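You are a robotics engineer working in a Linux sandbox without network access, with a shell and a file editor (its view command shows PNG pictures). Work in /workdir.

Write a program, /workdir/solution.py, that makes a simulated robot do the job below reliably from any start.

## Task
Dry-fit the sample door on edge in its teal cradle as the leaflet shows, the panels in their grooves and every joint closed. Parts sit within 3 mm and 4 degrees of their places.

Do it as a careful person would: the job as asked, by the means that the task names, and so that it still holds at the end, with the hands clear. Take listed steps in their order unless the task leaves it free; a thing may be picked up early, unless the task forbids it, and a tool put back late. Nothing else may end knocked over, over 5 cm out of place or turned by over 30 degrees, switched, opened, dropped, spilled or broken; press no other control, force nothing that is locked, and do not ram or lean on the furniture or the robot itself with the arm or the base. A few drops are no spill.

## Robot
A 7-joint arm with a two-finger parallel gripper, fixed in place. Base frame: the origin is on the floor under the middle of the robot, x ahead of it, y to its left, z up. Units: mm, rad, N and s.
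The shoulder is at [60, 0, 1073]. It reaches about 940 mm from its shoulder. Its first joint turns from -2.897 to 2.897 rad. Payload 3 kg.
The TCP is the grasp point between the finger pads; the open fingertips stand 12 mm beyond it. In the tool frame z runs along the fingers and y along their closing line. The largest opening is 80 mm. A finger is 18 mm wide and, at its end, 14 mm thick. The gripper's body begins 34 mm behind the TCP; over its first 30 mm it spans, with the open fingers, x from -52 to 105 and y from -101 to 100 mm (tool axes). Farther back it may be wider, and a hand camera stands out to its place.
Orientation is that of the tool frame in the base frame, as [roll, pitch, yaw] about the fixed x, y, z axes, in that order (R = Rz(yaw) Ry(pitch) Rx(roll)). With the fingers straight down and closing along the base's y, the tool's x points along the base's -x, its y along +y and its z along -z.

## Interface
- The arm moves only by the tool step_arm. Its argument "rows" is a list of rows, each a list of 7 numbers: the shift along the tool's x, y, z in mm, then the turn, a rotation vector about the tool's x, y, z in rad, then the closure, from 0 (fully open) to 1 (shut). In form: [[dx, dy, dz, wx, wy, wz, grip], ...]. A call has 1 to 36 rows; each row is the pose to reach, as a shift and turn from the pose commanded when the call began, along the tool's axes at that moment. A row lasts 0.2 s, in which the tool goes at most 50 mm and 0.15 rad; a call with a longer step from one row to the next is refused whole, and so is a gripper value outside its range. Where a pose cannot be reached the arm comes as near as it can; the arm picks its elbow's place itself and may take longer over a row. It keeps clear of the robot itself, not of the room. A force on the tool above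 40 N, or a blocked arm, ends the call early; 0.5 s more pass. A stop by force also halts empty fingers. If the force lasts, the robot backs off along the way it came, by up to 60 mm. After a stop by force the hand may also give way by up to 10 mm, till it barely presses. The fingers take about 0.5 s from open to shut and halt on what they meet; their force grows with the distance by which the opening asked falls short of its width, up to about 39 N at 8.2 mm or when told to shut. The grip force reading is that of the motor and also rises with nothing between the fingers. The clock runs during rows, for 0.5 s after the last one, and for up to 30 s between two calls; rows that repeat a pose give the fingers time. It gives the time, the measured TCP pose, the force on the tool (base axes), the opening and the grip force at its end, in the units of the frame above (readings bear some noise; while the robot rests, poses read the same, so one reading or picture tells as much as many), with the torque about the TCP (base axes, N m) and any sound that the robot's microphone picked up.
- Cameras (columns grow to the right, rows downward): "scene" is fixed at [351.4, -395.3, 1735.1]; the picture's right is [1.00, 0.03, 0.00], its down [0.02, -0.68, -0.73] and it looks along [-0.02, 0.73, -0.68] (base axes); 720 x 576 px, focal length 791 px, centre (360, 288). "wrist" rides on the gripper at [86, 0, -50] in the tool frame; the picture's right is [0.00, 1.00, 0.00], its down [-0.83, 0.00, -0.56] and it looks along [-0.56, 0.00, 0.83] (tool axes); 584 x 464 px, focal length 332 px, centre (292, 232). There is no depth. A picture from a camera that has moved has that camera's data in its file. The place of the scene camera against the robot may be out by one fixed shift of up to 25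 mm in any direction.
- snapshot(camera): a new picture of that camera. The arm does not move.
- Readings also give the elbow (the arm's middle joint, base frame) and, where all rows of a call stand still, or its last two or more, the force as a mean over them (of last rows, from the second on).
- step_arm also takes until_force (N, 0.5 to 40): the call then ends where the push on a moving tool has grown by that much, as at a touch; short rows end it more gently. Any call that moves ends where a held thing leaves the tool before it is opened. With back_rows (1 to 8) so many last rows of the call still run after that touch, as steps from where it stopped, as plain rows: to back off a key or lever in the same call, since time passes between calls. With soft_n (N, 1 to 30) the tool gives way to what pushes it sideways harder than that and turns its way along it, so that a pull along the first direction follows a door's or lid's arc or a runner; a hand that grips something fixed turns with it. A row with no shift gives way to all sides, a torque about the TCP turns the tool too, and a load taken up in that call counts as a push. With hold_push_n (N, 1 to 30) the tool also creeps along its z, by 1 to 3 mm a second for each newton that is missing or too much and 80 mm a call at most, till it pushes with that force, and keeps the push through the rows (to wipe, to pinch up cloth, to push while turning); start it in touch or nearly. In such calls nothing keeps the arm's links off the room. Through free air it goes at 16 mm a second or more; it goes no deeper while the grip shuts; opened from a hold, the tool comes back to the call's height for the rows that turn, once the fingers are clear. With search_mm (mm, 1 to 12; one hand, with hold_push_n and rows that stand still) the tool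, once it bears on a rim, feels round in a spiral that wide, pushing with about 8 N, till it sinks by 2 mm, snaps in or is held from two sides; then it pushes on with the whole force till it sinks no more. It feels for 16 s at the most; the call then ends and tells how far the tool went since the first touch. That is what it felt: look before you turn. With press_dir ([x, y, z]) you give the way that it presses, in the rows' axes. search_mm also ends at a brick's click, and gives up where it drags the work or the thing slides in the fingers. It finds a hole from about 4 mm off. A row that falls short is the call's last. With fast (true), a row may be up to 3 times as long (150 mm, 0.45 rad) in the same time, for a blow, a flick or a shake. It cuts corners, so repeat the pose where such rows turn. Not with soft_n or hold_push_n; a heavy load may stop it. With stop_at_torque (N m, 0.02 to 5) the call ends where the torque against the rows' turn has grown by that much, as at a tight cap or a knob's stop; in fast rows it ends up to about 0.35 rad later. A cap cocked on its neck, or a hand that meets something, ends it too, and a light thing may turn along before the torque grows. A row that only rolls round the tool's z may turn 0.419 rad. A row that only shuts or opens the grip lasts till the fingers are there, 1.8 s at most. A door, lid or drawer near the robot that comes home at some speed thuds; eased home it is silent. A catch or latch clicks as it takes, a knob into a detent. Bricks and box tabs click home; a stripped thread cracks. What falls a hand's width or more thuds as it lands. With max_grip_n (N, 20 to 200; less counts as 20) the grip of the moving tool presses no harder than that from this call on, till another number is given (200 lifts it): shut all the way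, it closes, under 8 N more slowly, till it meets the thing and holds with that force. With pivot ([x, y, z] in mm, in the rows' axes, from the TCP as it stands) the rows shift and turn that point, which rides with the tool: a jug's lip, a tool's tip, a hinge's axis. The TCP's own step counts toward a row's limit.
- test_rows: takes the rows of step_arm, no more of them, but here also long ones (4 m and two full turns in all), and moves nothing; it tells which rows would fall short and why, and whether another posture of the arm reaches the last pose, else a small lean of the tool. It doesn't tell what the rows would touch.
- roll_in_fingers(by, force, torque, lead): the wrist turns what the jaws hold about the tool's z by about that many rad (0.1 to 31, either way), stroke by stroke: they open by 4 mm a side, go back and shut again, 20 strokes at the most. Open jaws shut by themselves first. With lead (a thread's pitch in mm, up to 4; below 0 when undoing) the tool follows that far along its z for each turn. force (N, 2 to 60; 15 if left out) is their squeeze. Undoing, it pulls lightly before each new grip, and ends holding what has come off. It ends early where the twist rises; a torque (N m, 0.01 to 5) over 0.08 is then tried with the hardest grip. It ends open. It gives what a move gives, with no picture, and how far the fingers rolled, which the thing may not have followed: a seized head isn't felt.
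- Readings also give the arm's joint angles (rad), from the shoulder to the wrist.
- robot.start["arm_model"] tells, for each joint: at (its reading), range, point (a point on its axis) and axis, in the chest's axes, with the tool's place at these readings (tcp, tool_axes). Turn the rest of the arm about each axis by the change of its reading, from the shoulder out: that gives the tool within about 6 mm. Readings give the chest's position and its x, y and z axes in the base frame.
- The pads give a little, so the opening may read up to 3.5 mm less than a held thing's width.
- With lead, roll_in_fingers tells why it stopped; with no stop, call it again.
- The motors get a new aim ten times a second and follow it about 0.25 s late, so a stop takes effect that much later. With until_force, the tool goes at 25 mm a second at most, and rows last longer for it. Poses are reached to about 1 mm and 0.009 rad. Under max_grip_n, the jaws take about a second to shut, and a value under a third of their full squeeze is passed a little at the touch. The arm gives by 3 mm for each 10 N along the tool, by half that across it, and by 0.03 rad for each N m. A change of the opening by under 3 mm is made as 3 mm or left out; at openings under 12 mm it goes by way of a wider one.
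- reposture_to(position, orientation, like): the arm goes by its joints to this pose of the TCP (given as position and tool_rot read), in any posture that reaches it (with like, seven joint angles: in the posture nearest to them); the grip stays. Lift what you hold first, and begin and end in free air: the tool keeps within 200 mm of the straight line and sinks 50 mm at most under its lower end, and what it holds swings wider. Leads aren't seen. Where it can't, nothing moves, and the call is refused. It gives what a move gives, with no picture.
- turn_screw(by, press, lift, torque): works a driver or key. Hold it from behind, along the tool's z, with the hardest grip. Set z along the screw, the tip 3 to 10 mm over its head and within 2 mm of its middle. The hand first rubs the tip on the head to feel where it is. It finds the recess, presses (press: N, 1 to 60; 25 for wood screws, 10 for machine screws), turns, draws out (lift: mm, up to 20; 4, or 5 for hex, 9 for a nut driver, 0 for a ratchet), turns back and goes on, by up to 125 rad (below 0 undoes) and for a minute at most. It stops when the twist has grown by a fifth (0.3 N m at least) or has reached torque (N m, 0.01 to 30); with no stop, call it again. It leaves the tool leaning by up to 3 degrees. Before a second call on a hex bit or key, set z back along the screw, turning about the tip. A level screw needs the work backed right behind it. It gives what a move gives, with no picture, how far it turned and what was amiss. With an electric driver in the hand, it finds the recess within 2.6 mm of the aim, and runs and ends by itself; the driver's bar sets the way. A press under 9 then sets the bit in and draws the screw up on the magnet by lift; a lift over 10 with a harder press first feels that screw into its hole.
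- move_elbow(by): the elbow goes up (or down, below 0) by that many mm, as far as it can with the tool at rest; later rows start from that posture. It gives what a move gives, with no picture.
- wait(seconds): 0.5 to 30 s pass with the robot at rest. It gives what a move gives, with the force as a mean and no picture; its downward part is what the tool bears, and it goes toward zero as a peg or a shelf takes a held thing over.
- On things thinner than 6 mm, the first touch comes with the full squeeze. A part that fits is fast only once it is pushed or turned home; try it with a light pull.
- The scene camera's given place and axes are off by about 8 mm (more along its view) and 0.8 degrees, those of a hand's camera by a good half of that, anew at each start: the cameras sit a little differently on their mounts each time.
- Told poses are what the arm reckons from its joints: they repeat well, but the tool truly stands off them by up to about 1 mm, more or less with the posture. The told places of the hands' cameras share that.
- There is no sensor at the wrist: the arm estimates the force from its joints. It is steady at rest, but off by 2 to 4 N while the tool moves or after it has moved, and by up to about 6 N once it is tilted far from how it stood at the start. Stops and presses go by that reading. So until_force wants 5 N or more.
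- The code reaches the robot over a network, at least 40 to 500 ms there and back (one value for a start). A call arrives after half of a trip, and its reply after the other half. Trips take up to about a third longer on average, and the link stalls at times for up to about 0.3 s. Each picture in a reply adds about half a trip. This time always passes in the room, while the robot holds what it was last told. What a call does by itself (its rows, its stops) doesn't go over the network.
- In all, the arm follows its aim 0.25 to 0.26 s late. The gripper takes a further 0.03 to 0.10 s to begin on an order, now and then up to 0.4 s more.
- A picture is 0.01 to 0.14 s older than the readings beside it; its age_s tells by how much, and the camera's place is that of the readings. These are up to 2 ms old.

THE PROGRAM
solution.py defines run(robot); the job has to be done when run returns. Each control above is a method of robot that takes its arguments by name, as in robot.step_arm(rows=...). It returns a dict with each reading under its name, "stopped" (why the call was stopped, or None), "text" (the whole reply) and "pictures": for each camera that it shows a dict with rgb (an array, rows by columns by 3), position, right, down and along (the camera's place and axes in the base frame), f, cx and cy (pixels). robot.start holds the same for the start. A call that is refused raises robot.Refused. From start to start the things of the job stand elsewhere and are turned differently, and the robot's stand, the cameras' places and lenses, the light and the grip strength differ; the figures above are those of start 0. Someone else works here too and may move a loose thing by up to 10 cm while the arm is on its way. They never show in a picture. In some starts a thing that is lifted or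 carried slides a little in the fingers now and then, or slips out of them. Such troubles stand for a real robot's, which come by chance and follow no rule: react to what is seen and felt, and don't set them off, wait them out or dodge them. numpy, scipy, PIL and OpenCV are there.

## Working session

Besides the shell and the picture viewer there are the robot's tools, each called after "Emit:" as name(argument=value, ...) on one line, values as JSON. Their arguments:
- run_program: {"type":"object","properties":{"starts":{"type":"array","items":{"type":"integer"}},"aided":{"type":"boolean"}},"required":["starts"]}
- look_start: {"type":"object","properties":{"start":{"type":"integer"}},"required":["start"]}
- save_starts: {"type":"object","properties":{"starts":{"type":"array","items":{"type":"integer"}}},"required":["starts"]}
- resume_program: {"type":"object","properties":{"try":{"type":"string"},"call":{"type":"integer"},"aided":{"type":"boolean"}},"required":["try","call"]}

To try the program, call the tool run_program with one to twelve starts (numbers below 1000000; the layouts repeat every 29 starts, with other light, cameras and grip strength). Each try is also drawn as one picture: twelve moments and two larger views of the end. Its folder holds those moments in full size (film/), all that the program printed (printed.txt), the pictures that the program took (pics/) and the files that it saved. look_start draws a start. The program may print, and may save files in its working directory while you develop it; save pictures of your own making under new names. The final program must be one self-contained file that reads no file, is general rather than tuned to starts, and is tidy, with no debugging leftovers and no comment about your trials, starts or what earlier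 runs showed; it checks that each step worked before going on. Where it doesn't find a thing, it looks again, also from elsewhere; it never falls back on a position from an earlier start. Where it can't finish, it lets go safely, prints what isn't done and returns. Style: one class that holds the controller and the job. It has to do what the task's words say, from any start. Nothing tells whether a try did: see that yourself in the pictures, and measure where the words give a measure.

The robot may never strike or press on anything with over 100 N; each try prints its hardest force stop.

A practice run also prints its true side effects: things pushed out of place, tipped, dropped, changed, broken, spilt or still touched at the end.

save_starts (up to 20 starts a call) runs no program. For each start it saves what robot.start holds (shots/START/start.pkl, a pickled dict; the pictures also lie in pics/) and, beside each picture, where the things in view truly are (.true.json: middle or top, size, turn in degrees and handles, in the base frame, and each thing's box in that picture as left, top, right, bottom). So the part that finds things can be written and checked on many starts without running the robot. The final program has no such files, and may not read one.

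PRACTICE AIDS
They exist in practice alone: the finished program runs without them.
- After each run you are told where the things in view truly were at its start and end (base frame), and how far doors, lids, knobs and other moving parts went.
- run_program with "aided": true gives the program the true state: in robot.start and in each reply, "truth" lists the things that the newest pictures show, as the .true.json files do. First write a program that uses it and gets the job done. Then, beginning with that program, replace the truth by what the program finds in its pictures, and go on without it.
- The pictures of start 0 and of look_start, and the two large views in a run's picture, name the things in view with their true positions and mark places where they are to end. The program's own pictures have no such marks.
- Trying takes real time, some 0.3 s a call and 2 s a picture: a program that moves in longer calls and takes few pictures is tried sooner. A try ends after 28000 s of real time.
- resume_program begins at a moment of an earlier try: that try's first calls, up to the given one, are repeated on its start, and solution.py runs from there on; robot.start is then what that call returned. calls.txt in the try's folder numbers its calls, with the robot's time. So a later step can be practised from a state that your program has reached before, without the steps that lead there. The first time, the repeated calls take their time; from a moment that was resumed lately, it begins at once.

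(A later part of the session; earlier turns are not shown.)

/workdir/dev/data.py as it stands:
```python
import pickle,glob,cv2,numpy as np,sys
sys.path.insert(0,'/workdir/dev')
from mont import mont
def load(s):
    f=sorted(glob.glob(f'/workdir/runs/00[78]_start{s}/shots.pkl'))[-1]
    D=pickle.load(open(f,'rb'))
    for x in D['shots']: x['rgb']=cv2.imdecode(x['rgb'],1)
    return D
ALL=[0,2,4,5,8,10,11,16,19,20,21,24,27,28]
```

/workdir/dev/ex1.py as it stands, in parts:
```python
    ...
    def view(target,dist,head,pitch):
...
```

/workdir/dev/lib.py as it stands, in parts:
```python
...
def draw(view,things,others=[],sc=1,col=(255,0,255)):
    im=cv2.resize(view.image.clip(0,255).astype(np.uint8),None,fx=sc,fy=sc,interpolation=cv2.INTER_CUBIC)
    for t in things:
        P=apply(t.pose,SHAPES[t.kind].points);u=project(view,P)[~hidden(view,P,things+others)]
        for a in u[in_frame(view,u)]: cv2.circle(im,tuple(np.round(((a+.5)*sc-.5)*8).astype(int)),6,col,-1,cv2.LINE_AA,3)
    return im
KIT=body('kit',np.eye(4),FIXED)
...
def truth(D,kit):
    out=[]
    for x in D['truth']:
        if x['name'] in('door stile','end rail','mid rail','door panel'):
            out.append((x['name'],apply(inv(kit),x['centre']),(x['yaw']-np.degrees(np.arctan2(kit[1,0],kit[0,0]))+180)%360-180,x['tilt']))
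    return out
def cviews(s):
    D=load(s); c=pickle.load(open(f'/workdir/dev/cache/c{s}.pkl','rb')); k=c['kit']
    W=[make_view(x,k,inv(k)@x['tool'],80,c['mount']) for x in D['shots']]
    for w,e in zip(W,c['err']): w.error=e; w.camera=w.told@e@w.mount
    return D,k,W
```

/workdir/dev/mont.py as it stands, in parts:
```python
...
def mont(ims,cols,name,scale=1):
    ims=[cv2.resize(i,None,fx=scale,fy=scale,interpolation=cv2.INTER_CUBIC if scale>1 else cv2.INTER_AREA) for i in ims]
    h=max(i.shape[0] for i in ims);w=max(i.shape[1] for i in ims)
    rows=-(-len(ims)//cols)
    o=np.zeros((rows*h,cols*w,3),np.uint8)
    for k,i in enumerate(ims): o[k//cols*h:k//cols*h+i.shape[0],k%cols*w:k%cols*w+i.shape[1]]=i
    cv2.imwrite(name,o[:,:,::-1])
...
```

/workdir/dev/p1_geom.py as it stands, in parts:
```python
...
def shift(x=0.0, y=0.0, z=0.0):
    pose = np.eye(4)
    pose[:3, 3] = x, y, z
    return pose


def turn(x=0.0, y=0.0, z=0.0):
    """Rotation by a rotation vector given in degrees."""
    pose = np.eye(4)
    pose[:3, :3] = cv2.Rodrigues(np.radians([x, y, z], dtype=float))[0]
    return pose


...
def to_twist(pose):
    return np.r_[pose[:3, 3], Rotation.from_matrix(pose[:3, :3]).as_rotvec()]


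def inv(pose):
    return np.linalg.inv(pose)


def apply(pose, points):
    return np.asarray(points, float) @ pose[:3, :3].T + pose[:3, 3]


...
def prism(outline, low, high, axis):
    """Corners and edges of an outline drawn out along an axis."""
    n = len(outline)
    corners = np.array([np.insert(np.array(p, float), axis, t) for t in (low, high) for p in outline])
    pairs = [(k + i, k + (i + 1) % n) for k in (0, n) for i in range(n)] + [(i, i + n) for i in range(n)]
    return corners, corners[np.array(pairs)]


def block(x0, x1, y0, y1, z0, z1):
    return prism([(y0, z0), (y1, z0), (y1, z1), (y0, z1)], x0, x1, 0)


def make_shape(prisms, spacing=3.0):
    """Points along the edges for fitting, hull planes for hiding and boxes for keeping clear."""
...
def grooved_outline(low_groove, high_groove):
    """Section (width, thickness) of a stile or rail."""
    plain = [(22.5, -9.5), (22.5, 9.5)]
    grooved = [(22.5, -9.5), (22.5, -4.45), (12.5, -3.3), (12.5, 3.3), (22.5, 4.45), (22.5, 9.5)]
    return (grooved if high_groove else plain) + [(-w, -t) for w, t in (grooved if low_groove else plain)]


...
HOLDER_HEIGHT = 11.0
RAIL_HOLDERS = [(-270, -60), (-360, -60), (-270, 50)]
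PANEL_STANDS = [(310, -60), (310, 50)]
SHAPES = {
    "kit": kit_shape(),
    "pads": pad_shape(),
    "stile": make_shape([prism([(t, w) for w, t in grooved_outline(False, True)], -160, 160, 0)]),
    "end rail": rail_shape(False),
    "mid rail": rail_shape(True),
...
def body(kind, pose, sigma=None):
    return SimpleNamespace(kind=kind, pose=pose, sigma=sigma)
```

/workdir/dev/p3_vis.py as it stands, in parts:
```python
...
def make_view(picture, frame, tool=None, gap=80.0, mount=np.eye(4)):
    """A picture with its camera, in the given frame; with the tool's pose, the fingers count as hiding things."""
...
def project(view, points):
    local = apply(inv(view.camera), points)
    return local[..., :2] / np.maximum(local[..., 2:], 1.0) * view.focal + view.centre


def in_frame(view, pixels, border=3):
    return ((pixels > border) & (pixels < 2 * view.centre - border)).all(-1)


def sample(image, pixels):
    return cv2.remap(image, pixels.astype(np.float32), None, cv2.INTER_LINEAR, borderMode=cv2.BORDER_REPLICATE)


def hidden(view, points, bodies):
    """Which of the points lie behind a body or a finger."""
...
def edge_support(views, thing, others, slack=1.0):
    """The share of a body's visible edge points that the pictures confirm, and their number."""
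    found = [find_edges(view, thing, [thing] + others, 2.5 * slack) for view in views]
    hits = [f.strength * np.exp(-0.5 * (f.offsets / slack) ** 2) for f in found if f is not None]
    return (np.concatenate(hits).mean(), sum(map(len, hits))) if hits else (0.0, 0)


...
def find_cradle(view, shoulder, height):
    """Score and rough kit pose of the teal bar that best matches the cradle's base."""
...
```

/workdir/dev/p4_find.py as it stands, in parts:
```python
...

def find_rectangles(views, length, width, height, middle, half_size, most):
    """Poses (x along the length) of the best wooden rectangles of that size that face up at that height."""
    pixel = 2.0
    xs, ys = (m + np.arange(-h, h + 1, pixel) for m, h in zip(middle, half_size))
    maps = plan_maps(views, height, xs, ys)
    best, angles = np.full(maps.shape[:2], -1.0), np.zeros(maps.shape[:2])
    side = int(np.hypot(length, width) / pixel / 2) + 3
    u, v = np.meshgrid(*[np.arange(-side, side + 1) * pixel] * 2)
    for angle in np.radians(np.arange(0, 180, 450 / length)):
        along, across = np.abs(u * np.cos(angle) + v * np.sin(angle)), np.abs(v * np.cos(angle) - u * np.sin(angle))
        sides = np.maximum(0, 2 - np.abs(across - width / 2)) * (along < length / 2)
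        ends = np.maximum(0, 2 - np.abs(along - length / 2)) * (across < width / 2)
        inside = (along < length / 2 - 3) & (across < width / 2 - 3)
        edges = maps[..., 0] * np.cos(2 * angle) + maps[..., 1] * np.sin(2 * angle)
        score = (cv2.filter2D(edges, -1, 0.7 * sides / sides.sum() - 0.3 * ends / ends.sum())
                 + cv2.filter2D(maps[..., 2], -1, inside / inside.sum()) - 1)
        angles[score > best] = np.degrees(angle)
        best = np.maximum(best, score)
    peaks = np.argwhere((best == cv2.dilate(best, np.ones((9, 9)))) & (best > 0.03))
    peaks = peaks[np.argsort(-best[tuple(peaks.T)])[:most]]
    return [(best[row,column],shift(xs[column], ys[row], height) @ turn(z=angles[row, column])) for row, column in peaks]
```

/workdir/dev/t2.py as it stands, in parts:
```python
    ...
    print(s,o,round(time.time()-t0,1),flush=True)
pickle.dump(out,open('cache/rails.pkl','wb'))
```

```bash
cd /workdir/dev; cat > t3.py <<'E'
from lib import *
def tpose(t): return shift(*t[1])@turn(z=t[2])@turn(x=t[3])
R=pickle.load(open('cache/rails.pkl','rb'))
def patch(view,thing,bodies,xs,ys,zs):
    pts=apply(thing.pose,list(product(xs,ys,zs))); px=project(view,pts)
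    ok=in_frame(view,px)&~hidden(view,pts,bodies)
    return np.log(sample(view.image,px[ok][None])[0]+10).mean(0) if ok.mean()>0.5 else None
def evid(views,b,others):
    res=[]
    for side in (-1,1):
        wing,dark=[],[]
        for v in views:
            eye=apply(inv(b.pose),v.camera[:3,3]); eye/=np.linalg.norm(eye); f=np.sign(eye[1])
            if abs(eye[1])>0.5:
                for e in (-1,1):
                    a=patch(v,b,[b]+others,side*np.array([16,18,20.]),[f*2.6],e*np.array([58,59.5,61]))
                    c=patch(v,b,[b]+others,side*np.array([3,6,9.]),[f*2.6],e*np.array([58,59.5,61]))
                    if a is not None and c is not None: d=a-c; wing.append(np.linalg.norm(d-0.7*d.mean()))
            if eye[0]*side>0.25:
                a=patch(v,b,[b]+others,[side*22.6],[f*1,f*2.5],range(-45,46,10)); c=patch(v,b,[b]+others,[side*22.6],[f*7,-f*7],range(-45,46,10))
                if a is not None and c is not None: dark.append((c-a).mean())
        res.append((wing,dark))
    return res
ims=[]
for s in ALL:
    D,k,W=cviews(s); T=[t for t in truth(D,k) if 'rail' in t[0]]
    B=[body('rail',p,[4,4,4,4,4,4]) for p in R[s]]
    B=[min(B,key=lambda b:np.linalg.norm(t[1]-b.pose[:3,3])) for t in T]
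    for i,(t,b) in enumerate(zip(T,B)):
        V=W[:5]+W[5+2*i:7+2*i] if len(W)==11 else W
        O=[KIT]+[c for c in B if c is not b]
        fit(V,[b],O,[4,3,2,1.5,1.5])
        e=inv(tpose(t))@b.pose; sg=np.sign(e[0,0])
        r=evid(V,b,O)
        o=''
        for side,(w,d) in zip((-1,1),r):
            g=t[0]=='mid rail' or side*sg>0
            o+=f"  {'G' if g else 'p'} w{np.round(np.percentile(w,[20,50,80]),2)} d{np.round(d,2)}".ljust(62)
        print(s,t[0][:3],f'{np.linalg.norm(e[:3,3]):.1f} tilt {np.degrees(np.arccos(abs(b.pose[2,1]))):.1f}/{abs(t[3]-90)}',o,flush=True)
E
python t3.py
```

```text
0 end 1.0 tilt 1.1/0   G w[0.37 0.41 0.45] d[0.25]                                   p w[0.03 0.03 0.04] d[0.02]                                 
0 mid 0.6 tilt 0.8/0   G w[0.24 0.41 0.51] d[0.34 0.44]                              G w[0.25 0.33 0.42] d[0.17 0.18]                            
0 end 0.7 tilt 0.7/0   p w[0.02 0.1  0.17] d[0.01]                                   G w[0.33 0.39 0.41] d[]                                     
2 end 0.8 tilt 16.5/16   G w[0.28 0.32 0.39] d[0.88]                                   p w[0.03 0.04 0.05] d[-0.02]                                
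2 mid 1.1 tilt 0.7/0   G w[0.44 0.45 0.53] d[0.56]                                   G w[0.36 0.37 0.44] d[]                                     
2 end 1.3 tilt 0.9/0   G w[0.12 0.18 0.52] d[]                                       p w[0.02 0.03 0.03] d[-0.]                                  
4 end 0.6 tilt 2.1/0   G w[0.19 0.37 0.44] d[0.37]                                   p w[0.03 0.04 0.06] d[0.11]                                 
4 mid 0.7 tilt 0.3/0   G w[0.22 0.32 0.47] d[0.41]                                   G w[0.24 0.31 0.41] d[0.18]                                 
4 end 0.5 tilt 15.4/6   G w[0.21 0.25 0.31] d[]                                       p w[0.01 0.02 0.03] d[0.08 0.03 0.02]                       
5 end 0.5 tilt 1.0/0   G w[0.26 0.39 0.49] d[0.5]                                    p w[0.02 0.03 0.04] d[]                                     
5 mid 0.7 tilt 0.9/0   G w[0.24 0.45 0.52] d[0.3 0.2]                                G w[0.26 0.42 0.48] d[]                                     
5 end 1.0 tilt 0.3/0   G w[0.42 0.47 0.5 ] d[0.21 0.33]                              p w[0.02 0.02 0.02] d[0.02 0.04 0.01]                       
8 end 0.3 tilt 10.1/0   G w[0.37 0.46 0.56] d[0.52]                                   p w[0.02 0.04 0.06] d[0.05]                                 
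8 mid 0.8 tilt 0.6/0   G w[0.35 0.45 0.49] d[0.4  0.29]                              G w[0.34 0.38 0.5 ] d[]                                     
8 end 1.0 tilt 0.7/0   p w[0.02 0.02 0.04] d[]                                       G w[0.16 0.19 0.33] d[0.03 0.19]                            
10 end 0.5 tilt 0.6/0   G w[0.12 0.36 0.47] d[]                                       p w[0.01 0.03 0.05] d[0.05]                                 
10 mid 0.2 tilt 18.3/0   G w[0.18 0.22 0.28] d[]                                       G w[0.31 0.38 0.43] d[0.31 0.29 0.26]                       
10 end 0.8 tilt 16.4/16   p w[0.01 0.01 0.02] d[0.01 0.07]                              G w[0.25 0.31 0.41] d[0.18]                                 
11 end 0.9 tilt 1.3/0   p w[0.   0.01 0.03] d[-0.07]                                  G w[0.16 0.18 0.24] d[0.03]                                 
11 mid 1.0 tilt 1.8/0   G w[0.32 0.38 0.46] d[0.52]                                   G w[0.25 0.32 0.46] d[]                                     
11 end 1.2 tilt 1.4/0   G w[0.31 0.45 0.5 ] d[]                                       p w[0.02 0.03 0.04] d[0.06]                                 
16 end 1.0 tilt 0.7/0   G w[0.43 0.54 0.61] d[]                                       p w[0.03 0.04 0.04] d[]                                     
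16 mid 0.5 tilt 1.6/0   G w[0.32 0.43 0.48] d[0.64 0.59 0.38 0.35]                    G w[0.27 0.34 0.41] d[]                                     
16 end 0.9 tilt 18.7/0   G w[0.36 0.44 0.46] d[]                                       p w[0.01 0.02 0.02] d[0.03 0.02]                            
19 end 1.0 tilt 2.8/3   G w[0.23 0.45 0.48] d[]                                       p w[0.03 0.03 0.04] d[0.   0.02]                            
19 mid 0.4 tilt 2.6/0   G w[0.18 0.25 0.39] d[0.27 0.54]                              G w[0.13 0.15 0.19] d[]                                     
19 end 0.8 tilt 13.8/13   p w[0.01 0.01 0.02] d[]                                       G w[0.14 0.41 0.45] d[0.36 0.29]                            
20 end 2.0 tilt 2.0/0   p w[0.02 0.02 0.03] d[0.15]                                   G w[0.15 0.19 0.24] d[0.08]                                 
20 mid 1.6 tilt 2.6/0   G w[0.32 0.47 0.49] d[0.53]                                   G w[0.26 0.3  0.52] d[0.33]                                 
20 end 1.9 tilt 1.3/0   G w[0.2  0.33 0.45] d[0.36]                                   p w[0.02 0.04 0.05] d[0.11]                                 
21 end 1.1 tilt 0.3/0   G w[0.39 0.43 0.47] d[0.39 0.37]                              p w[0.03 0.03 0.05] d[]                                     
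21 mid 0.7 tilt 2.4/0   G w[0.22 0.32 0.41] d[0.25]                                   G w[0.18 0.21 0.26] d[0.15]                                 
21 end 0.9 tilt 0.3/0   p w[0.01 0.02 0.03] d[]                                       G w[0.21 0.47 0.49] d[]                                     
24 end 1.3 tilt 5.8/0   G w[0.41 0.46 0.47] d[]                                       p w[0.03 0.03 0.04] d[]                                     
24 mid 0.4 tilt 2.4/0   G w[0.37 0.44 0.47] d[0.59 0.22 0.26]                         G w[0.39 0.46 0.96] d[]                                     
24 end 0.9 tilt 2.3/0   G w[0.15 0.36 0.47] d[0.21]                                   p w[0.01 0.03 0.04] d[]                                     
27 end 1.1 tilt 1.1/0   p w[0.01 0.03 0.04] d[0.05 0.11 0.12]                         G w[0.16 0.29 0.38] d[]                                     
27 mid 1.4 tilt 1.3/0   G w[0.35 0.4  0.47] d[]                                       G w[0.36 0.41 0.46] d[0.27 0.19]                            
27 end 1.5 tilt 16.6/16   p w[0.01 0.01 0.01] d[-0.03 -0.01]                            G w[0.24 0.3  0.45] d[0.17]                                 
28 end 0.9 tilt 1.3/0   p w[0.02 0.02 0.04] d[]                                       G w[0.21 0.43 0.47] d[0.21 0.17 0.16]                       
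28 mid 0.6 tilt 0.3/0   G w[0.34 0.45 0.49] d[0.51]                                   G w[0.19 0.23 0.33] d[0.41]                                 
28 end 0.6 tilt 0.6/0   p w[0.01 0.02 0.03] d[-0.01  0.05]                            G w[0.33 0.41 0.47] d[]                                     
```

```bash
cd /workdir/dev; cat > t4.py <<'E'
from lib import *
D,k,W=cviews(16)
for x in D['truth']: print(x['name'],apply(inv(k),x['centre']),x['size'],x['yaw'],x['tilt'])
print(np.degrees(np.arctan2(k[1,0],k[0,0])))
st=pickle.load(open('/workdir/shots/16/start.pkl','rb'))
mont([st['pictures']['scene']['rgb']]+[x['rgb'] for x in D['shots'][:5]],3,'../v/m.png',0.9)
E
python t4.py
```

```text
door stile [  -0.35 -104.87   21.67] [320.0, 19.0, 45.0] -45.0 0
door stile [ -0.61 110.09  21.67] [320.0, 19.0, 45.0] -45.0 180
end rail [-351.3    87.03    8.57] [45.0, 19.0, 128.0] -17.0 90
mid rail [-245.3  140.9    8.6] [45.0, 19.0, 128.0] 49.0 90
end rail [-373.    -94.72   15.56] [45.0, 19.0, 128.0] -135.0 90
door panel [310.01 -59.95  63.76] [110.0, 6.0, 129.0] -45.0 0
door panel [309.87  50.36  63.76] [110.0, 6.0, 129.0] -45.0 0
door cradle [ 0.22  0.49 44.67] [370.0, 90.0, 90.0] -45.0 0
sample door kit board [ 0.23  0.49 10.67] [880.0, 320.0, 47.0] -45.0 0
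sample door leaflet [ -0.82 259.99 120.67] [420.0, 193.0, 265.0] -45.0 0
-45.06967487759219
```

View /workdir/v/m.png

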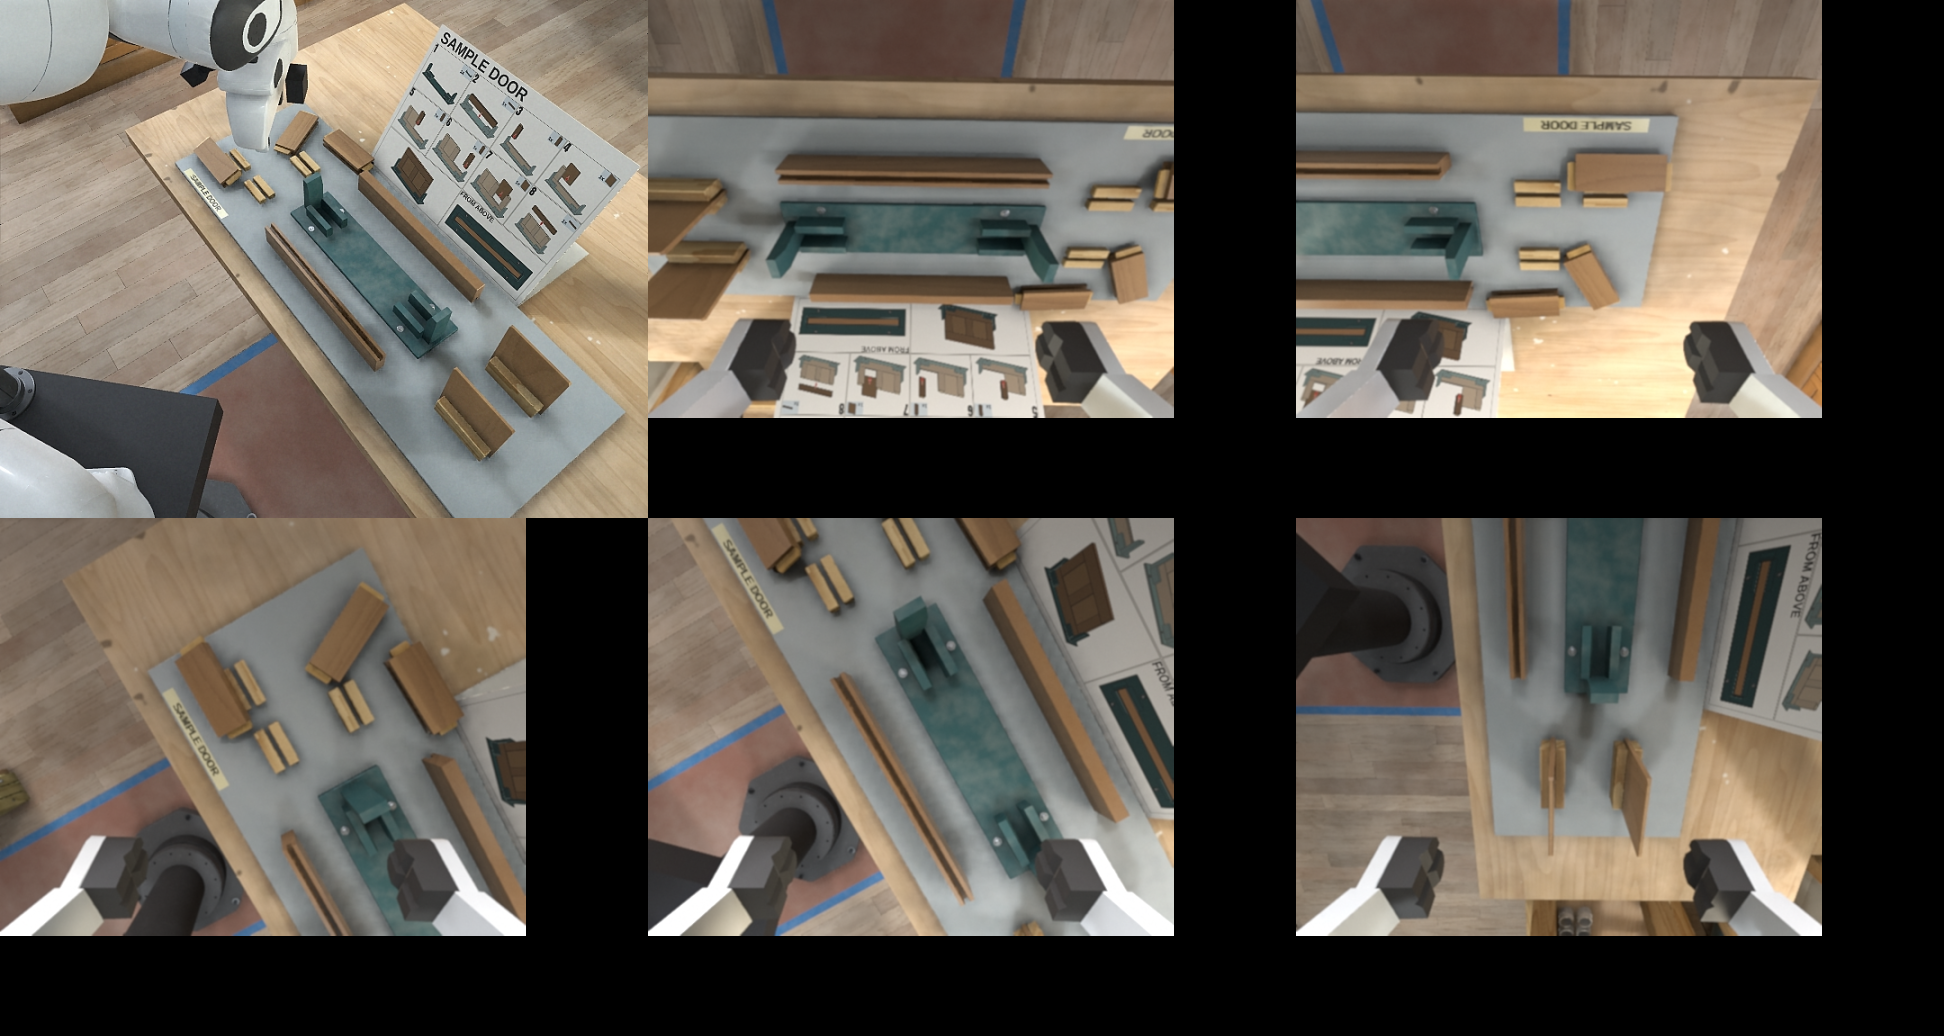

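```bash
cd /workdir/dev; cat > t4.py <<'E'
from lib import *
D,k,W=cviews(16)
st=pickle.load(open('/workdir/shots/16/start.pkl','rb'))
v=make_view(st['pictures']['scene'],k)
kit=body('kit',np.eye(4),[20,20,20,1.5,1.5,1.5]); fit([v],[kit],[],[14,12,10,7,5,3,2,1.5]); print(edge_support([v],kit,[]))
v.camera=inv(kit.pose)@v.camera
def ray(v,px,x):
    d=v.camera[:3,:3]@np.r_[(np.array(px)-v.centre)/v.focal,1]; o=v.camera[:3,3]; return o+d*(x-o[0])/d[0]
print(ray(v,(492,27.8),-211),ray(v,(712,183),209),ray(v,(577,332),209))
for lean in np.arange(20,42,2.):
    L=265/np.cos(np.radians(lean))
    SHAPES['leaf']=make_shape([block(-210,210,0,1,0,L)])
    b=body('leaf',shift(-1,164.5,-12)@turn(x=-lean),[2,3,1,2,.5,.5]); fit([v]+W[:5],[b],[KIT],[5,3,2,1.5])
    print(lean,edge_support([v]+W[:5],b,[KIT]),to_twist(b.pose)*[1,1,1,57.3,57.3,57.3])
E
python t4.py
```

```text
(np.float64(0.7669328150910266), 1994)
[-211.    318.33  247.83] [209.   316.76 253.28] [209.   159.53  22.96]
20.0 (np.float64(0.4232353756482773), 525) [ -1.02 167.17 -11.66 -21.59  -0.69  -0.43]
22.0 (np.float64(0.4528842423343959), 364) [ -0.06 165.1  -12.36 -21.59  -0.18  -0.3 ]
24.0 (np.float64(0.3494392035258931), 412) [  0.64 164.86 -12.06 -24.27  -0.86   0.2 ]
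26.0 (np.float64(0.5371615736746242), 366) [  0.6  161.85 -10.74 -29.61  -0.02   0.15]
28.0 (np.float64(0.47350960946389337), 365) [  1.49 160.95 -10.14 -31.14  -0.68   0.67]
30.0 (np.float64(0.6967747777397699), 362) [  0.43 161.12 -10.93 -29.84   0.07   0.18]
32.0 (np.float64(0.43233973221383504), 365) [  0.5  161.14 -10.16 -30.06  -0.04   0.18]
34.0 (np.float64(0.33869885049339077), 369) [  0.78 162.3  -10.32 -32.11  -0.45  -0.33]
36.0 (np.float64(0.3153138042242199), 368) [  1.   163.11 -10.81 -33.11  -0.79  -0.53]
38.0 (np.float64(0.3354394863013447), 363) [  0.8  162.21 -10.23 -34.57  -0.96  -0.23]
40.0 (np.float64(0.251837835579908), 359) [ -0.17 161.94 -10.05 -37.77  -1.29  -0.36]
```

```bash
cd /workdir/dev; python - <<'E'
s=open('p1_geom.py').read()
s=s.replace('''    "stile": make_shape([prism([(t, w) for w, t in grooved_outline(False, True)], -160, 160, 0)]),
''','''    "table": make_shape([block(-900, 900, -300, 700, -60, -12)]),
    "leaflet": make_shape([block(-210, 210, 0, 1, 0, 305)]),
    "bottom stile": make_shape([prism([(t, w) for w, t in grooved_outline(False, True)], -160, 160, 0)]),
    "top stile": make_shape([prism([(t, w) for w, t in grooved_outline(True, False)], -160, 160, 0)]),
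''')
open('p1_geom.py','w').write(s)
s=open('p2_arm.py').read()
s+='''

# ---------------------------------------------------------------- keeping clear

def boxes(bounds):
    """Poses and half sizes of boxes given as (x0, x1, y0, y1, z0, z1)."""
    bounds = np.array(bounds, float).reshape(-1, 3, 2)
    return np.array([shift(*middle) for middle in bounds.mean(2)]), np.ptp(bounds, axis=2) / 2


def boxes_of(bodies):
    return (np.concatenate([b.pose @ SHAPES[b.kind].box_poses for b in bodies]),
            np.concatenate([SHAPES[b.kind].box_halves for b in bodies]))


def finger_boxes(gap):
    steps = [(0, 14, -6, 11.5), (4, 21, -14, -6), (8, 26, -36, -14)]
    return boxes([(-9, 9, side * (gap / 2 + y0), side * (gap / 2 + y1), z0, z1)
                  for side in (-1, 1) for y0, y1, z0, z1 in steps])


def hand_boxes():
    poses, halves = boxes([(-21, 21, -101, 101, -50, -34), (-26, 26, -101, 101, -70, -50),
                           (-31, 31, -102, 102, -108, -70), (-52, -28, -17, 17, -84, -44),
                           (30, 90, -13, 13, -105, -70), (-65, 65, -65, 65, -230, -108)])
    return np.concatenate([poses, [shift(91, 0, -66) @ turn(y=-34)]]), np.concatenate([halves, [[14, 14, 14]]])


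def clearance(poses, moving, fixed):
    """For each pose of a set of moving boxes, their least gap to the fixed boxes (below 0: overlap)."""
    (own, a), (others, b) = moving, fixed
    relative = inv(others) @ (np.reshape(poses, (-1, 1, 4, 4)) @ own)[:, :, None]
    rot, t = relative[..., :3, :3], relative[..., :3, 3:]
    size, a, b = np.abs(rot), a[:, None, None, :], b[:, :, None]
    faces = np.maximum(np.abs(t[..., 0]) - b[..., 0] - (size * a).sum(-1),
                       np.abs((rot * t).sum(-2)) - a[..., 0, :] - (size * b).sum(-2))
    one, two = [1, 2, 0], [2, 0, 1]
    edges = (np.abs(t[..., two, :] * rot[..., one, :] - t[..., one, :] * rot[..., two, :])
             - b[..., one, :] * size[..., two, :] - b[..., two, :] * size[..., one, :]
             - a[..., one] * size[..., two] - a[..., two] * size[..., one]) / np.sqrt(np.maximum(1 - rot ** 2, 1e-4))
    return np.maximum(faces.max(-1), np.where(size < 0.999, edges, -np.inf).max((-1, -2))).min((1, 2))


def link_clearance(points, fixed):
    """The same for the forearm and the wrist, given the joint points of each posture."""
    balls = np.stack([points[:, 3], (points[:, 3] + points[:, 5]) / 2, points[:, 5], points[:, 6]], 1)
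    local = np.einsum("mij,nkj->nkmi", inv(fixed[0])[:, :3], np.dstack([balls, np.ones(balls.shape[:2])]))
    return np.linalg.norm(np.maximum(np.abs(local) - fixed[1], 0), axis=-1).min((1, 2)) - 70
'''
open('p2_arm.py','w').write(s)
s=open('p4_find.py').read()
s=s.replace("return [(best[row,column],shift(xs[column], ys[row], height) @ turn(z=angles[row, column])) for row, column in peaks]",
"return [shift(xs[column], ys[row], height) @ turn(z=angles[row, column]) for row, column in peaks]")
s=s.replace("def find_rectangles(views, length, width, height, middle, half_size, most):","def find_rectangles(views, length, width, height, most):")
s=s.replace("    xs, ys = (m + np.arange(-h, h + 1, pixel) for m, h in zip(middle, half_size))\n","    xs, ys = np.arange(-600, 541, pixel), np.arange(-280, 301, pixel)\n")
s+='''

def best_fit(views, kind, guesses, others, sigma, reaches=(6, 4, 3, 2, 1.5)):
    """The best supported of the fits from several first guesses, as a body with its `support`."""
    things = [body(kind, guess, sigma) for guess in guesses]
    for thing in things:
        fit(views, [thing], others, reaches)
        share, count = edge_support(views, thing, others)
        thing.support = share * min(1.0, count / (25 * len(views)))
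    return max(things, key=lambda thing: thing.support)


def shade(view, thing, others, xs, ys, zs):
    """Mean log colour over a grid of points on a body, or None where most of them can't be seen."""
    points = apply(thing.pose, list(product(xs, ys, zs)))
    pixels = project(view, points)
    seen = in_frame(view, pixels) & ~hidden(view, points, [thing] + others)
    return np.log(sample(view.image, pixels[seen][None])[0] + 10).mean(0) if seen.mean() > 0.5 else None


def groove_signs(views, rail, others):
    """For both sides of a rail, how much its tenons' corners differ from their middles: they are cut away at a groove."""
    signs = {-1: [], 1: []}
    for view, side, end in product(views, (-1, 1), (-1, 1)):
        eye = apply(inv(rail.pose), view.camera[:3, 3])
        if abs(eye[1]) > 0.5 * np.linalg.norm(eye):
            corner, middle = (shade(view, rail, others, side * np.array(xs), [2.9 * np.sign(eye[1])],
                                    end * np.array([58, 59.5, 61])) for xs in ((16, 18, 20), (3, 6, 9)))
            if corner is not None and middle is not None:
                signs[side].append(np.linalg.norm(corner - middle - 0.7 * (corner - middle).mean()))
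    return [np.median(signs[side]) if signs[side] else 0.1 for side in (-1, 1)]


def name_rails(views, rails, known):
    """Tells the mid rail from the end rails and turns each end rail's frame towards its groove."""
    signs = [groove_signs(views, rail, known + [r for r in rails if r is not rail]) for rail in rails]
    both = [min(pair) for pair in signs]
    mid_known = any(b.kind == "mid rail" for b in known)
    ends_known = sum(b.kind == "end rail" for b in known)
    for rail, (left, right), sign in zip(rails, signs, both):
        is_mid = not mid_known and sign == max(both) and (sign > 0.12 or len(rails) + ends_known == 3)
        rail.kind = "mid rail" if is_mid else "end rail"
        if left > right:
            rail.pose = rail.pose @ turn(z=180)


def name_stile(views, stile, others):
    """A stile on edge is the bottom one if its groove shows as a dark line on top."""
    stile.kind = "top stile"
    pairs = [[shade(view, stile, others, range(-140, 141, 20), ys, [22.6]) for ys in ((-7, 7), (-1, 1))] for view in views]
    steps = [np.abs(lips - groove).mean() for lips, groove in pairs if lips is not None and groove is not None]
    if steps and np.mean(steps) > 0.1:
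        stile.kind = "bottom stile"


def find_leaflet(views, others):
    guesses = [shift(x, y, -11) @ turn(z=yaw) @ turn(x=-30) for x in range(-45, 46, 15) for y in (162, 176) for yaw in (-2, 2)]
    return best_fit(views, "leaflet", guesses, others, [10, 8, 5, 0.2, 2, 3])


def find_parts(views, known):
    """The loose parts that the views show, besides the known bodies."""
    found = []

    def collect(kind, wanted, candidates, sigma):
        wanted -= sum(kind.split()[-1] in b.kind for b in known + found)
        for guesses in candidates() if wanted > 0 else []:
            thing = best_fit(views, kind, guesses, known + found, sigma)
            if wanted > 0 and thing.support > 0.45 and clearance(np.eye(4), boxes_of([thing]), boxes_of(known + found)) > -5:
                found.append(thing)
                wanted -= 1

    def stiles_on_edge():
        return [[top @ shift(0, dy, dz - 22.5) for dy in (0, -6, 6) for dz in (0, -12)]
                for top in find_rectangles(views, 320, 19, 45, 4) + find_rectangles(views, 320, 19, 33, 3)]

    def rails_lying():
        poses = [(0, 0, 0), (12, 0, 0), (-6, 0, 0), (0, 10, 0), (0, -10, 0), (-2, 0, 15), (-2, 0, -15)]
        return [[top @ shift(z=dz - 9.5) @ turn(z=90) @ turn(x=90) @ turn(x=pitch, z=roll) for dz, pitch, roll in poses]
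                for top in find_rectangles(views, 110, 45, 19, 8)]

    def in_slots(slots, height):
        return lambda: [[shift(x + dx, y, height) for dx in (0, -8, 8)] for x, y in slots]

    collect("panel", 2, in_slots(PANEL_STANDS, 64.5), [6, 1, 1, 2, 1, 1])
    collect("top stile", 2, stiles_on_edge, [8, 6, 6, 4, 2, 2])
    for stile in [thing for thing in found if "stile" in thing.kind]:
        name_stile(views, stile, known + [thing for thing in found if thing is not stile])
    collect("rail", 3, rails_lying, [8, 8, 8, 6, 6, 8])
    collect("rail", 3, in_slots(RAIL_HOLDERS, HOLDER_HEIGHT + 55), [6, 1, 1, 2, 2, 2])
    name_rails(views, [thing for thing in found if thing.kind == "rail"], known + [t for t in found if t.kind != "rail"])
    return found
'''
open('p4_find.py','w').write(s)
E
cat > t5.py <<'E'
from lib import *
def tpose(t): return shift(*t[1])@turn(z=t[2])@turn(x=t[3])
out={}
for s in ALL:
    D,k,W=cviews(s); T=truth(D,k); t0=time.time()
    V=W[:5]
    F=find_parts(V,[KIT]); L=find_leaflet(V,[KIT]+F)
    o=''
    for b in F:
        t=min(T,key=lambda t:np.linalg.norm(t[1]-b.pose[:3,3])); e=inv(tpose(t))@b.pose
        ok=(t[0]==b.kind and (b.kind=='mid rail' or e[0,0]>0)) if 'rail' in b.kind else (t[3]==180)==(b.kind=='top stile')
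        o+=f' {b.kind[:3]}{"" if ok else "!!!"} {b.support:.2f}/{np.linalg.norm(e[:3,3]):.1f}'
    l=[x for x in D['truth'] if 'leaflet' in x['name']]
    print(s,len(F),o,'| leaf',round(L.support,2),L.pose[:3,3],np.degrees(np.arctan2(L.pose[1,0],L.pose[0,0])).round(1),[(apply(inv(k),x['centre'])[:2]-[0,99],round(x['yaw']-np.degrees(np.arctan2(k[1,0],k[0,0])))) for x in l],round(time.time()-t0,1),flush=True)
    out[s]=(k,[(b.kind,b.pose) for b in F+[L]])
pickle.dump(out,open('cache/parts.pkl','wb'))
E
python t5.py
```

```text
0 7  pan 0.67/0.9 pan 0.61/0.7 top 0.83/1.4 bot 0.82/0.5 end 0.74/0.5 mid 0.73/0.6 end 0.72/0.9 | leaf 0.86 [-13.7  181.59  -8.38] 4.2 [] 8.2
2 7  pan 0.76/0.6 pan 0.73/0.6 top 0.89/1.3 bot 0.83/0.9 mid 0.85/1.0 end 0.62/1.2 end 0.72/1.0 | leaf 0.65 [ 23.04 187.04 -17.48] 0.7 [] 9.8
4 6  pan 0.64/1.7 pan 0.63/1.4 top 0.86/1.8 bot 0.79/0.5 end 0.70/0.6 end 0.71/0.4 | leaf 0.65 [  6.05 169.34 -20.75] 0.2 [] 10.5
5 7  pan 0.72/0.6 pan 0.63/0.8 top 0.86/1.7 bot 0.80/0.4 mid 0.78/0.7 end 0.72/0.5 end 0.67/2.4 | leaf 0.88 [-17.65 176.8   -7.36] 1.4 [] 10.0
8 7  pan 0.79/1.0 pan 0.73/0.7 top 0.89/1.9 bot 0.82/0.2 mid 0.84/0.8 end 0.65/1.9 end 0.75/0.7 | leaf 0.78 [ 10.17 168.75  -1.  ] 0.2 [] 9.6
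10 7  pan 0.63/2.3 pan 0.66/1.5 top 0.83/2.0 bot 0.78/1.0 end 0.71/0.5 mid 0.73/0.3 end 0.69/0.8 | leaf 0.65 [ -2.93 187.32 -14.65] 5.8 [] 10.1
11 7  pan 0.68/1.1 pan 0.69/1.4 top 0.85/1.4 bot 0.79/0.4 end 0.64/1.0 mid 0.77/1.1 end 0.65/0.9 | leaf 0.77 [ 30.05 174.46  -6.07] -1.4 [] 10.0
16 7  pan 0.65/0.7 pan 0.65/0.9 top 0.80/1.3 bot 0.73/0.8 end 0.71/0.5 mid 0.71/0.6 end 0.65/0.7 | leaf 0.61 [  0.22 167.45   0.67] 0.0 [(array([ -0.82, 160.99]), 0)] 10.1
19 6  pan 0.68/1.5 pan 0.69/0.8 top 0.87/2.0 bot 0.78/0.2 end 0.79/1.1 mid 0.68/0.6 | leaf 0.82 [-13.46 175.4   -6.42] 1.5 [] 10.2
20 7  pan 0.63/2.2 pan 0.63/2.0 top 0.81/1.6 bot 0.66/1.5 end 0.65/1.7 mid 0.74/1.1 end 0.60/2.0 | leaf 0.75 [ 19.77 182.02  -7.09] 4.0 [] 9.5
21 7  pan 0.68/1.9 pan 0.63/1.5 top 0.84/1.4 bot 0.69/1.0 end 0.77/0.9 end 0.75/0.7 mid 0.68/0.8 | leaf 0.63 [ 53.4  184.14 -14.75] 1.2 [] 8.9
24 7  pan 0.57/2.0 pan 0.59/1.9 top 0.78/2.6 bot 0.74/1.5 end 0.60/1.1 end 0.62/1.4 mid 0.66/0.8 | leaf 0.71 [  0.62 181.93  -9.94] 3.7 [] 8.7
27 7  pan 0.63/1.4 pan 0.69/1.6 top 0.84/1.1 bot 0.72/0.5 end 0.75/0.9 mid 0.71/1.5 end 0.70/1.4 | leaf 0.61 [ -8.46 163.38  -6.77] -0.5 [] 8.6
28 7  pan 0.69/2.5 pan 0.68/1.7 top 0.87/1.5 bot 0.77/0.7 end 0.73/1.6 mid 0.76/0.5 end 0.76/0.7 | leaf 0.72 [  0.5  168.36  -0.78] -0.2 [(array([ -0.82, 161.12]), 0)] 8.1
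```

```bash
cd /workdir/dev; cat > t6.py <<'E'
from lib import *
for s in (4,19):
    D,k,W=cviews(s); T=truth(D,k); V=W[:5]
    F=find_parts(V,[KIT]); F0=[f for f in F if 'rail' not in f.kind]
    for top in find_rectangles(V,110,45,19,4):
        poses = [(0, 0, 0), (12, 0, 0), (-6, 0, 0), (0, 10, 0), (0, -10, 0), (-2, 0, 15), (-2, 0, -15)]
        b=best_fit(V,'rail',[top @ shift(z=dz - 9.5) @ turn(z=90) @ turn(x=90) @ turn(x=pitch, z=roll) for dz, pitch, roll in poses],[KIT]+F0,[8,8,8,6,6,8])
        print(s,b.pose[:3,3],b.support,edge_support(V,b,[KIT]+F0),[clearance(np.eye(4),boxes_of([b]),boxes_of([o])) for o in [KIT]+F if 'pan' not in o.kind])
ims=[]
for s in range(29):
    st=pickle.load(open(f'/workdir/shots/{s}/start.pkl','rb'))
    v=make_view(st['pictures']['scene'],np.eye(4))
    sc,k=find_cradle(v,[60,0],732)
    kit=body('kit',k,[20,20,15,1,1,3]); fit([v],[kit],[],[12,9,7,5,3,2,1.5])
    v.camera=inv(kit.pose)@v.camera
    L=find_leaflet([v],[KIT])
    print(s,round(sc,2),round(edge_support([v],KIT,[])[0],2),v.camera[:3,3],'leaf',round(L.support,2),L.pose[:3,3],np.degrees(np.arctan2(L.pose[1,0],L.pose[0,0])).round(1))
    ims.append(draw(v,[KIT,L]))
mont(ims[:15],5,'../v/m.png',0.55);mont(ims[15:],5,'../v/m2.png',0.55)
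E
python t6.py
```

```text
4 [-258.18 -119.78    9.9 ] 0.7043630315116138 (np.float64(0.7043630315116138), 567) [array([-0.83]), array([179.43]), array([34.03]), array([-19.]), array([85.07])]
4 [-336.12 -147.97    9.83] 0.7298031844713851 (np.float64(0.7298031844713851), 483) [array([-0.07]), array([202.32]), array([156.66]), array([-7.11]), array([183.04])]
4 [ -52.46 -171.77    6.61] 0.708825840170635 (np.float64(0.708825840170635), 648) [array([-0.59]), array([231.64]), array([16.12]), array([89.85]), array([-19.])]
4 [-106.    121.1   -13.19] 0.762845014885762 (np.float64(0.9348590868698063), 102) [array([-12.76]), array([-1.83]), array([192.42]), array([174.3]), array([230.49])]
19 [-299.74  127.39   11.06] 0.7927722922508855 (np.float64(0.7927722922508855), 432) [array([-0.31]), array([91.07]), array([230.75]), array([-19.]), array([158.8])]
19 [-389.24 -135.5     9.55] 0.6765992128946439 (np.float64(0.6765992128946439), 359) [array([-1.64]), array([263.95]), array([144.33]), array([156.21]), array([-19.])]
19 [-392.4   -65.99   20.11] 0.6450915312653221 (np.float64(0.6450915312653221), 369) [array([-0.7]), array([175.13]), array([146.65]), array([114.63]), array([-6.58])]
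19 [-136.46 -169.1     6.19] 0.3003876174937117 (np.float64(0.3003876174937117), 481) [array([-11.95]), array([245.08]), array([-14.87]), array([222.49]), array([138.87])]
0 0.75 0.73 [ 613.89 -690.32 1001.02] leaf 0.83 [-17.34 186.47 -14.82] 5.5
1 0.7 0.75 [ 416.55 -371.51  846.78] leaf 0.81 [-47.02 188.26 -18.22] 0.6
2 0.5 0.72 [ 667.07 -269.87  655.29] leaf 0.79 [ 21.98 186.22 -14.49] 3.1
3 0.81 0.75 [-550.41 -303.72  772.16] leaf 0.83 [ 35.87 187.55 -15.44] -1.4
4 0.66 0.75 [-659.36 -251.89  699.3 ] leaf 0.82 [ 10.85 183.02 -12.99] -0.2
5 0.78 0.75 [ 443.61 -363.04  850.31] leaf 0.9 [-29.2  183.27 -18.07] 1.2
6 0.65 0.74 [ 530.75 -293.62  849.48] leaf 0.87 [  7.21 177.68 -13.55] 1.1
7 0.72 0.7 [-590.53 -563.82  611.85] leaf 0.8 [ -1.58 187.81 -14.99] 0.1
8 0.6 0.7 [ 791.64 -483.7   965.21] leaf 0.87 [  0.29 161.23  -9.61] 0.1
9 0.66 0.77 [-583.27 -747.51 1015.22] leaf 0.85 [ 27.25 188.69 -17.41] 3.0
10 0.53 0.76 [ 679.7  -277.55  663.68] leaf 0.9 [-23.17 188.03 -14.64] 3.7
11 0.52 0.79 [ 633.23 -538.06 1099.64] leaf 0.76 [ 30.06 176.87 -10.52] -0.4
12 0.66 0.56 [ 785.46 -379.45 1047.61] leaf 0.73 [-15.91 181.98 -15.19] 2.6
13 0.67 0.72 [ 497.68 -623.05  605.64] leaf 0.76 [ -0.19 163.35  -3.42] -3.6
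14 0.84 0.71 [-797.74 -235.8   692.07] leaf 0.8 [  2.01 179.46 -12.22] -2.2
15 0.7 0.72 [-689.83 -377.64  580.4 ] leaf 0.76 [-52.9  173.82  -7.22] -2.8
16 0.65 0.77 [ 395.06 -384.4   863.72] leaf 0.81 [  0.82 160.47  -9.32] 0.0
17 0.74 0.65 [ 668.18 -676.39  993.95] leaf 0.87 [  1.9  184.21 -19.49] -1.7
18 0.73 0.77 [-657.09 -459.29  642.07] leaf 0.82 [ 28.28 179.85 -15.02] -1.6
19 0.85 0.67 [-537.48 -325.92  849.49] leaf 0.85 [-10.19 178.46 -13.57] 1.0
20 0.84 0.74 [-631.72 -698.06 1098.96] leaf 0.81 [ 23.59 187.47 -15.1 ] 3.3
21 0.68 0.78 [ 552.59 -252.99  806.83] leaf 0.86 [ 44.93 184.73 -15.73] 1.7
22 0.74 0.77 [-402.2  -468.26  846.38] leaf 0.82 [ -4.44 184.76 -15.29] 1.0
23 0.75 0.7 [-720.32 -235.85  754.85] leaf 0.9 [ 19.87 184.22 -13.14] -3.1
24 0.71 0.68 [-720.7  -811.13  878.02] leaf 0.82 [  6.3  192.1  -17.26] 2.6
25 0.68 0.68 [ 464.44 -643.02  640.  ] leaf 0.79 [-40.78 164.49  -4.71] -2.3
26 0.72 0.76 [ 616.49 -415.74 1154.35] leaf 0.77 [ 30.4  172.8  -14.69] -0.2
27 0.7 0.7 [ 631.61 -404.95  596.19] leaf 0.81 [-14.86 163.95 -12.58] -0.9
28 0.71 0.71 [-726.87 -288.91  616.78] leaf 0.88 [ -0.44 161.76 -10.2 ] -0.3
```

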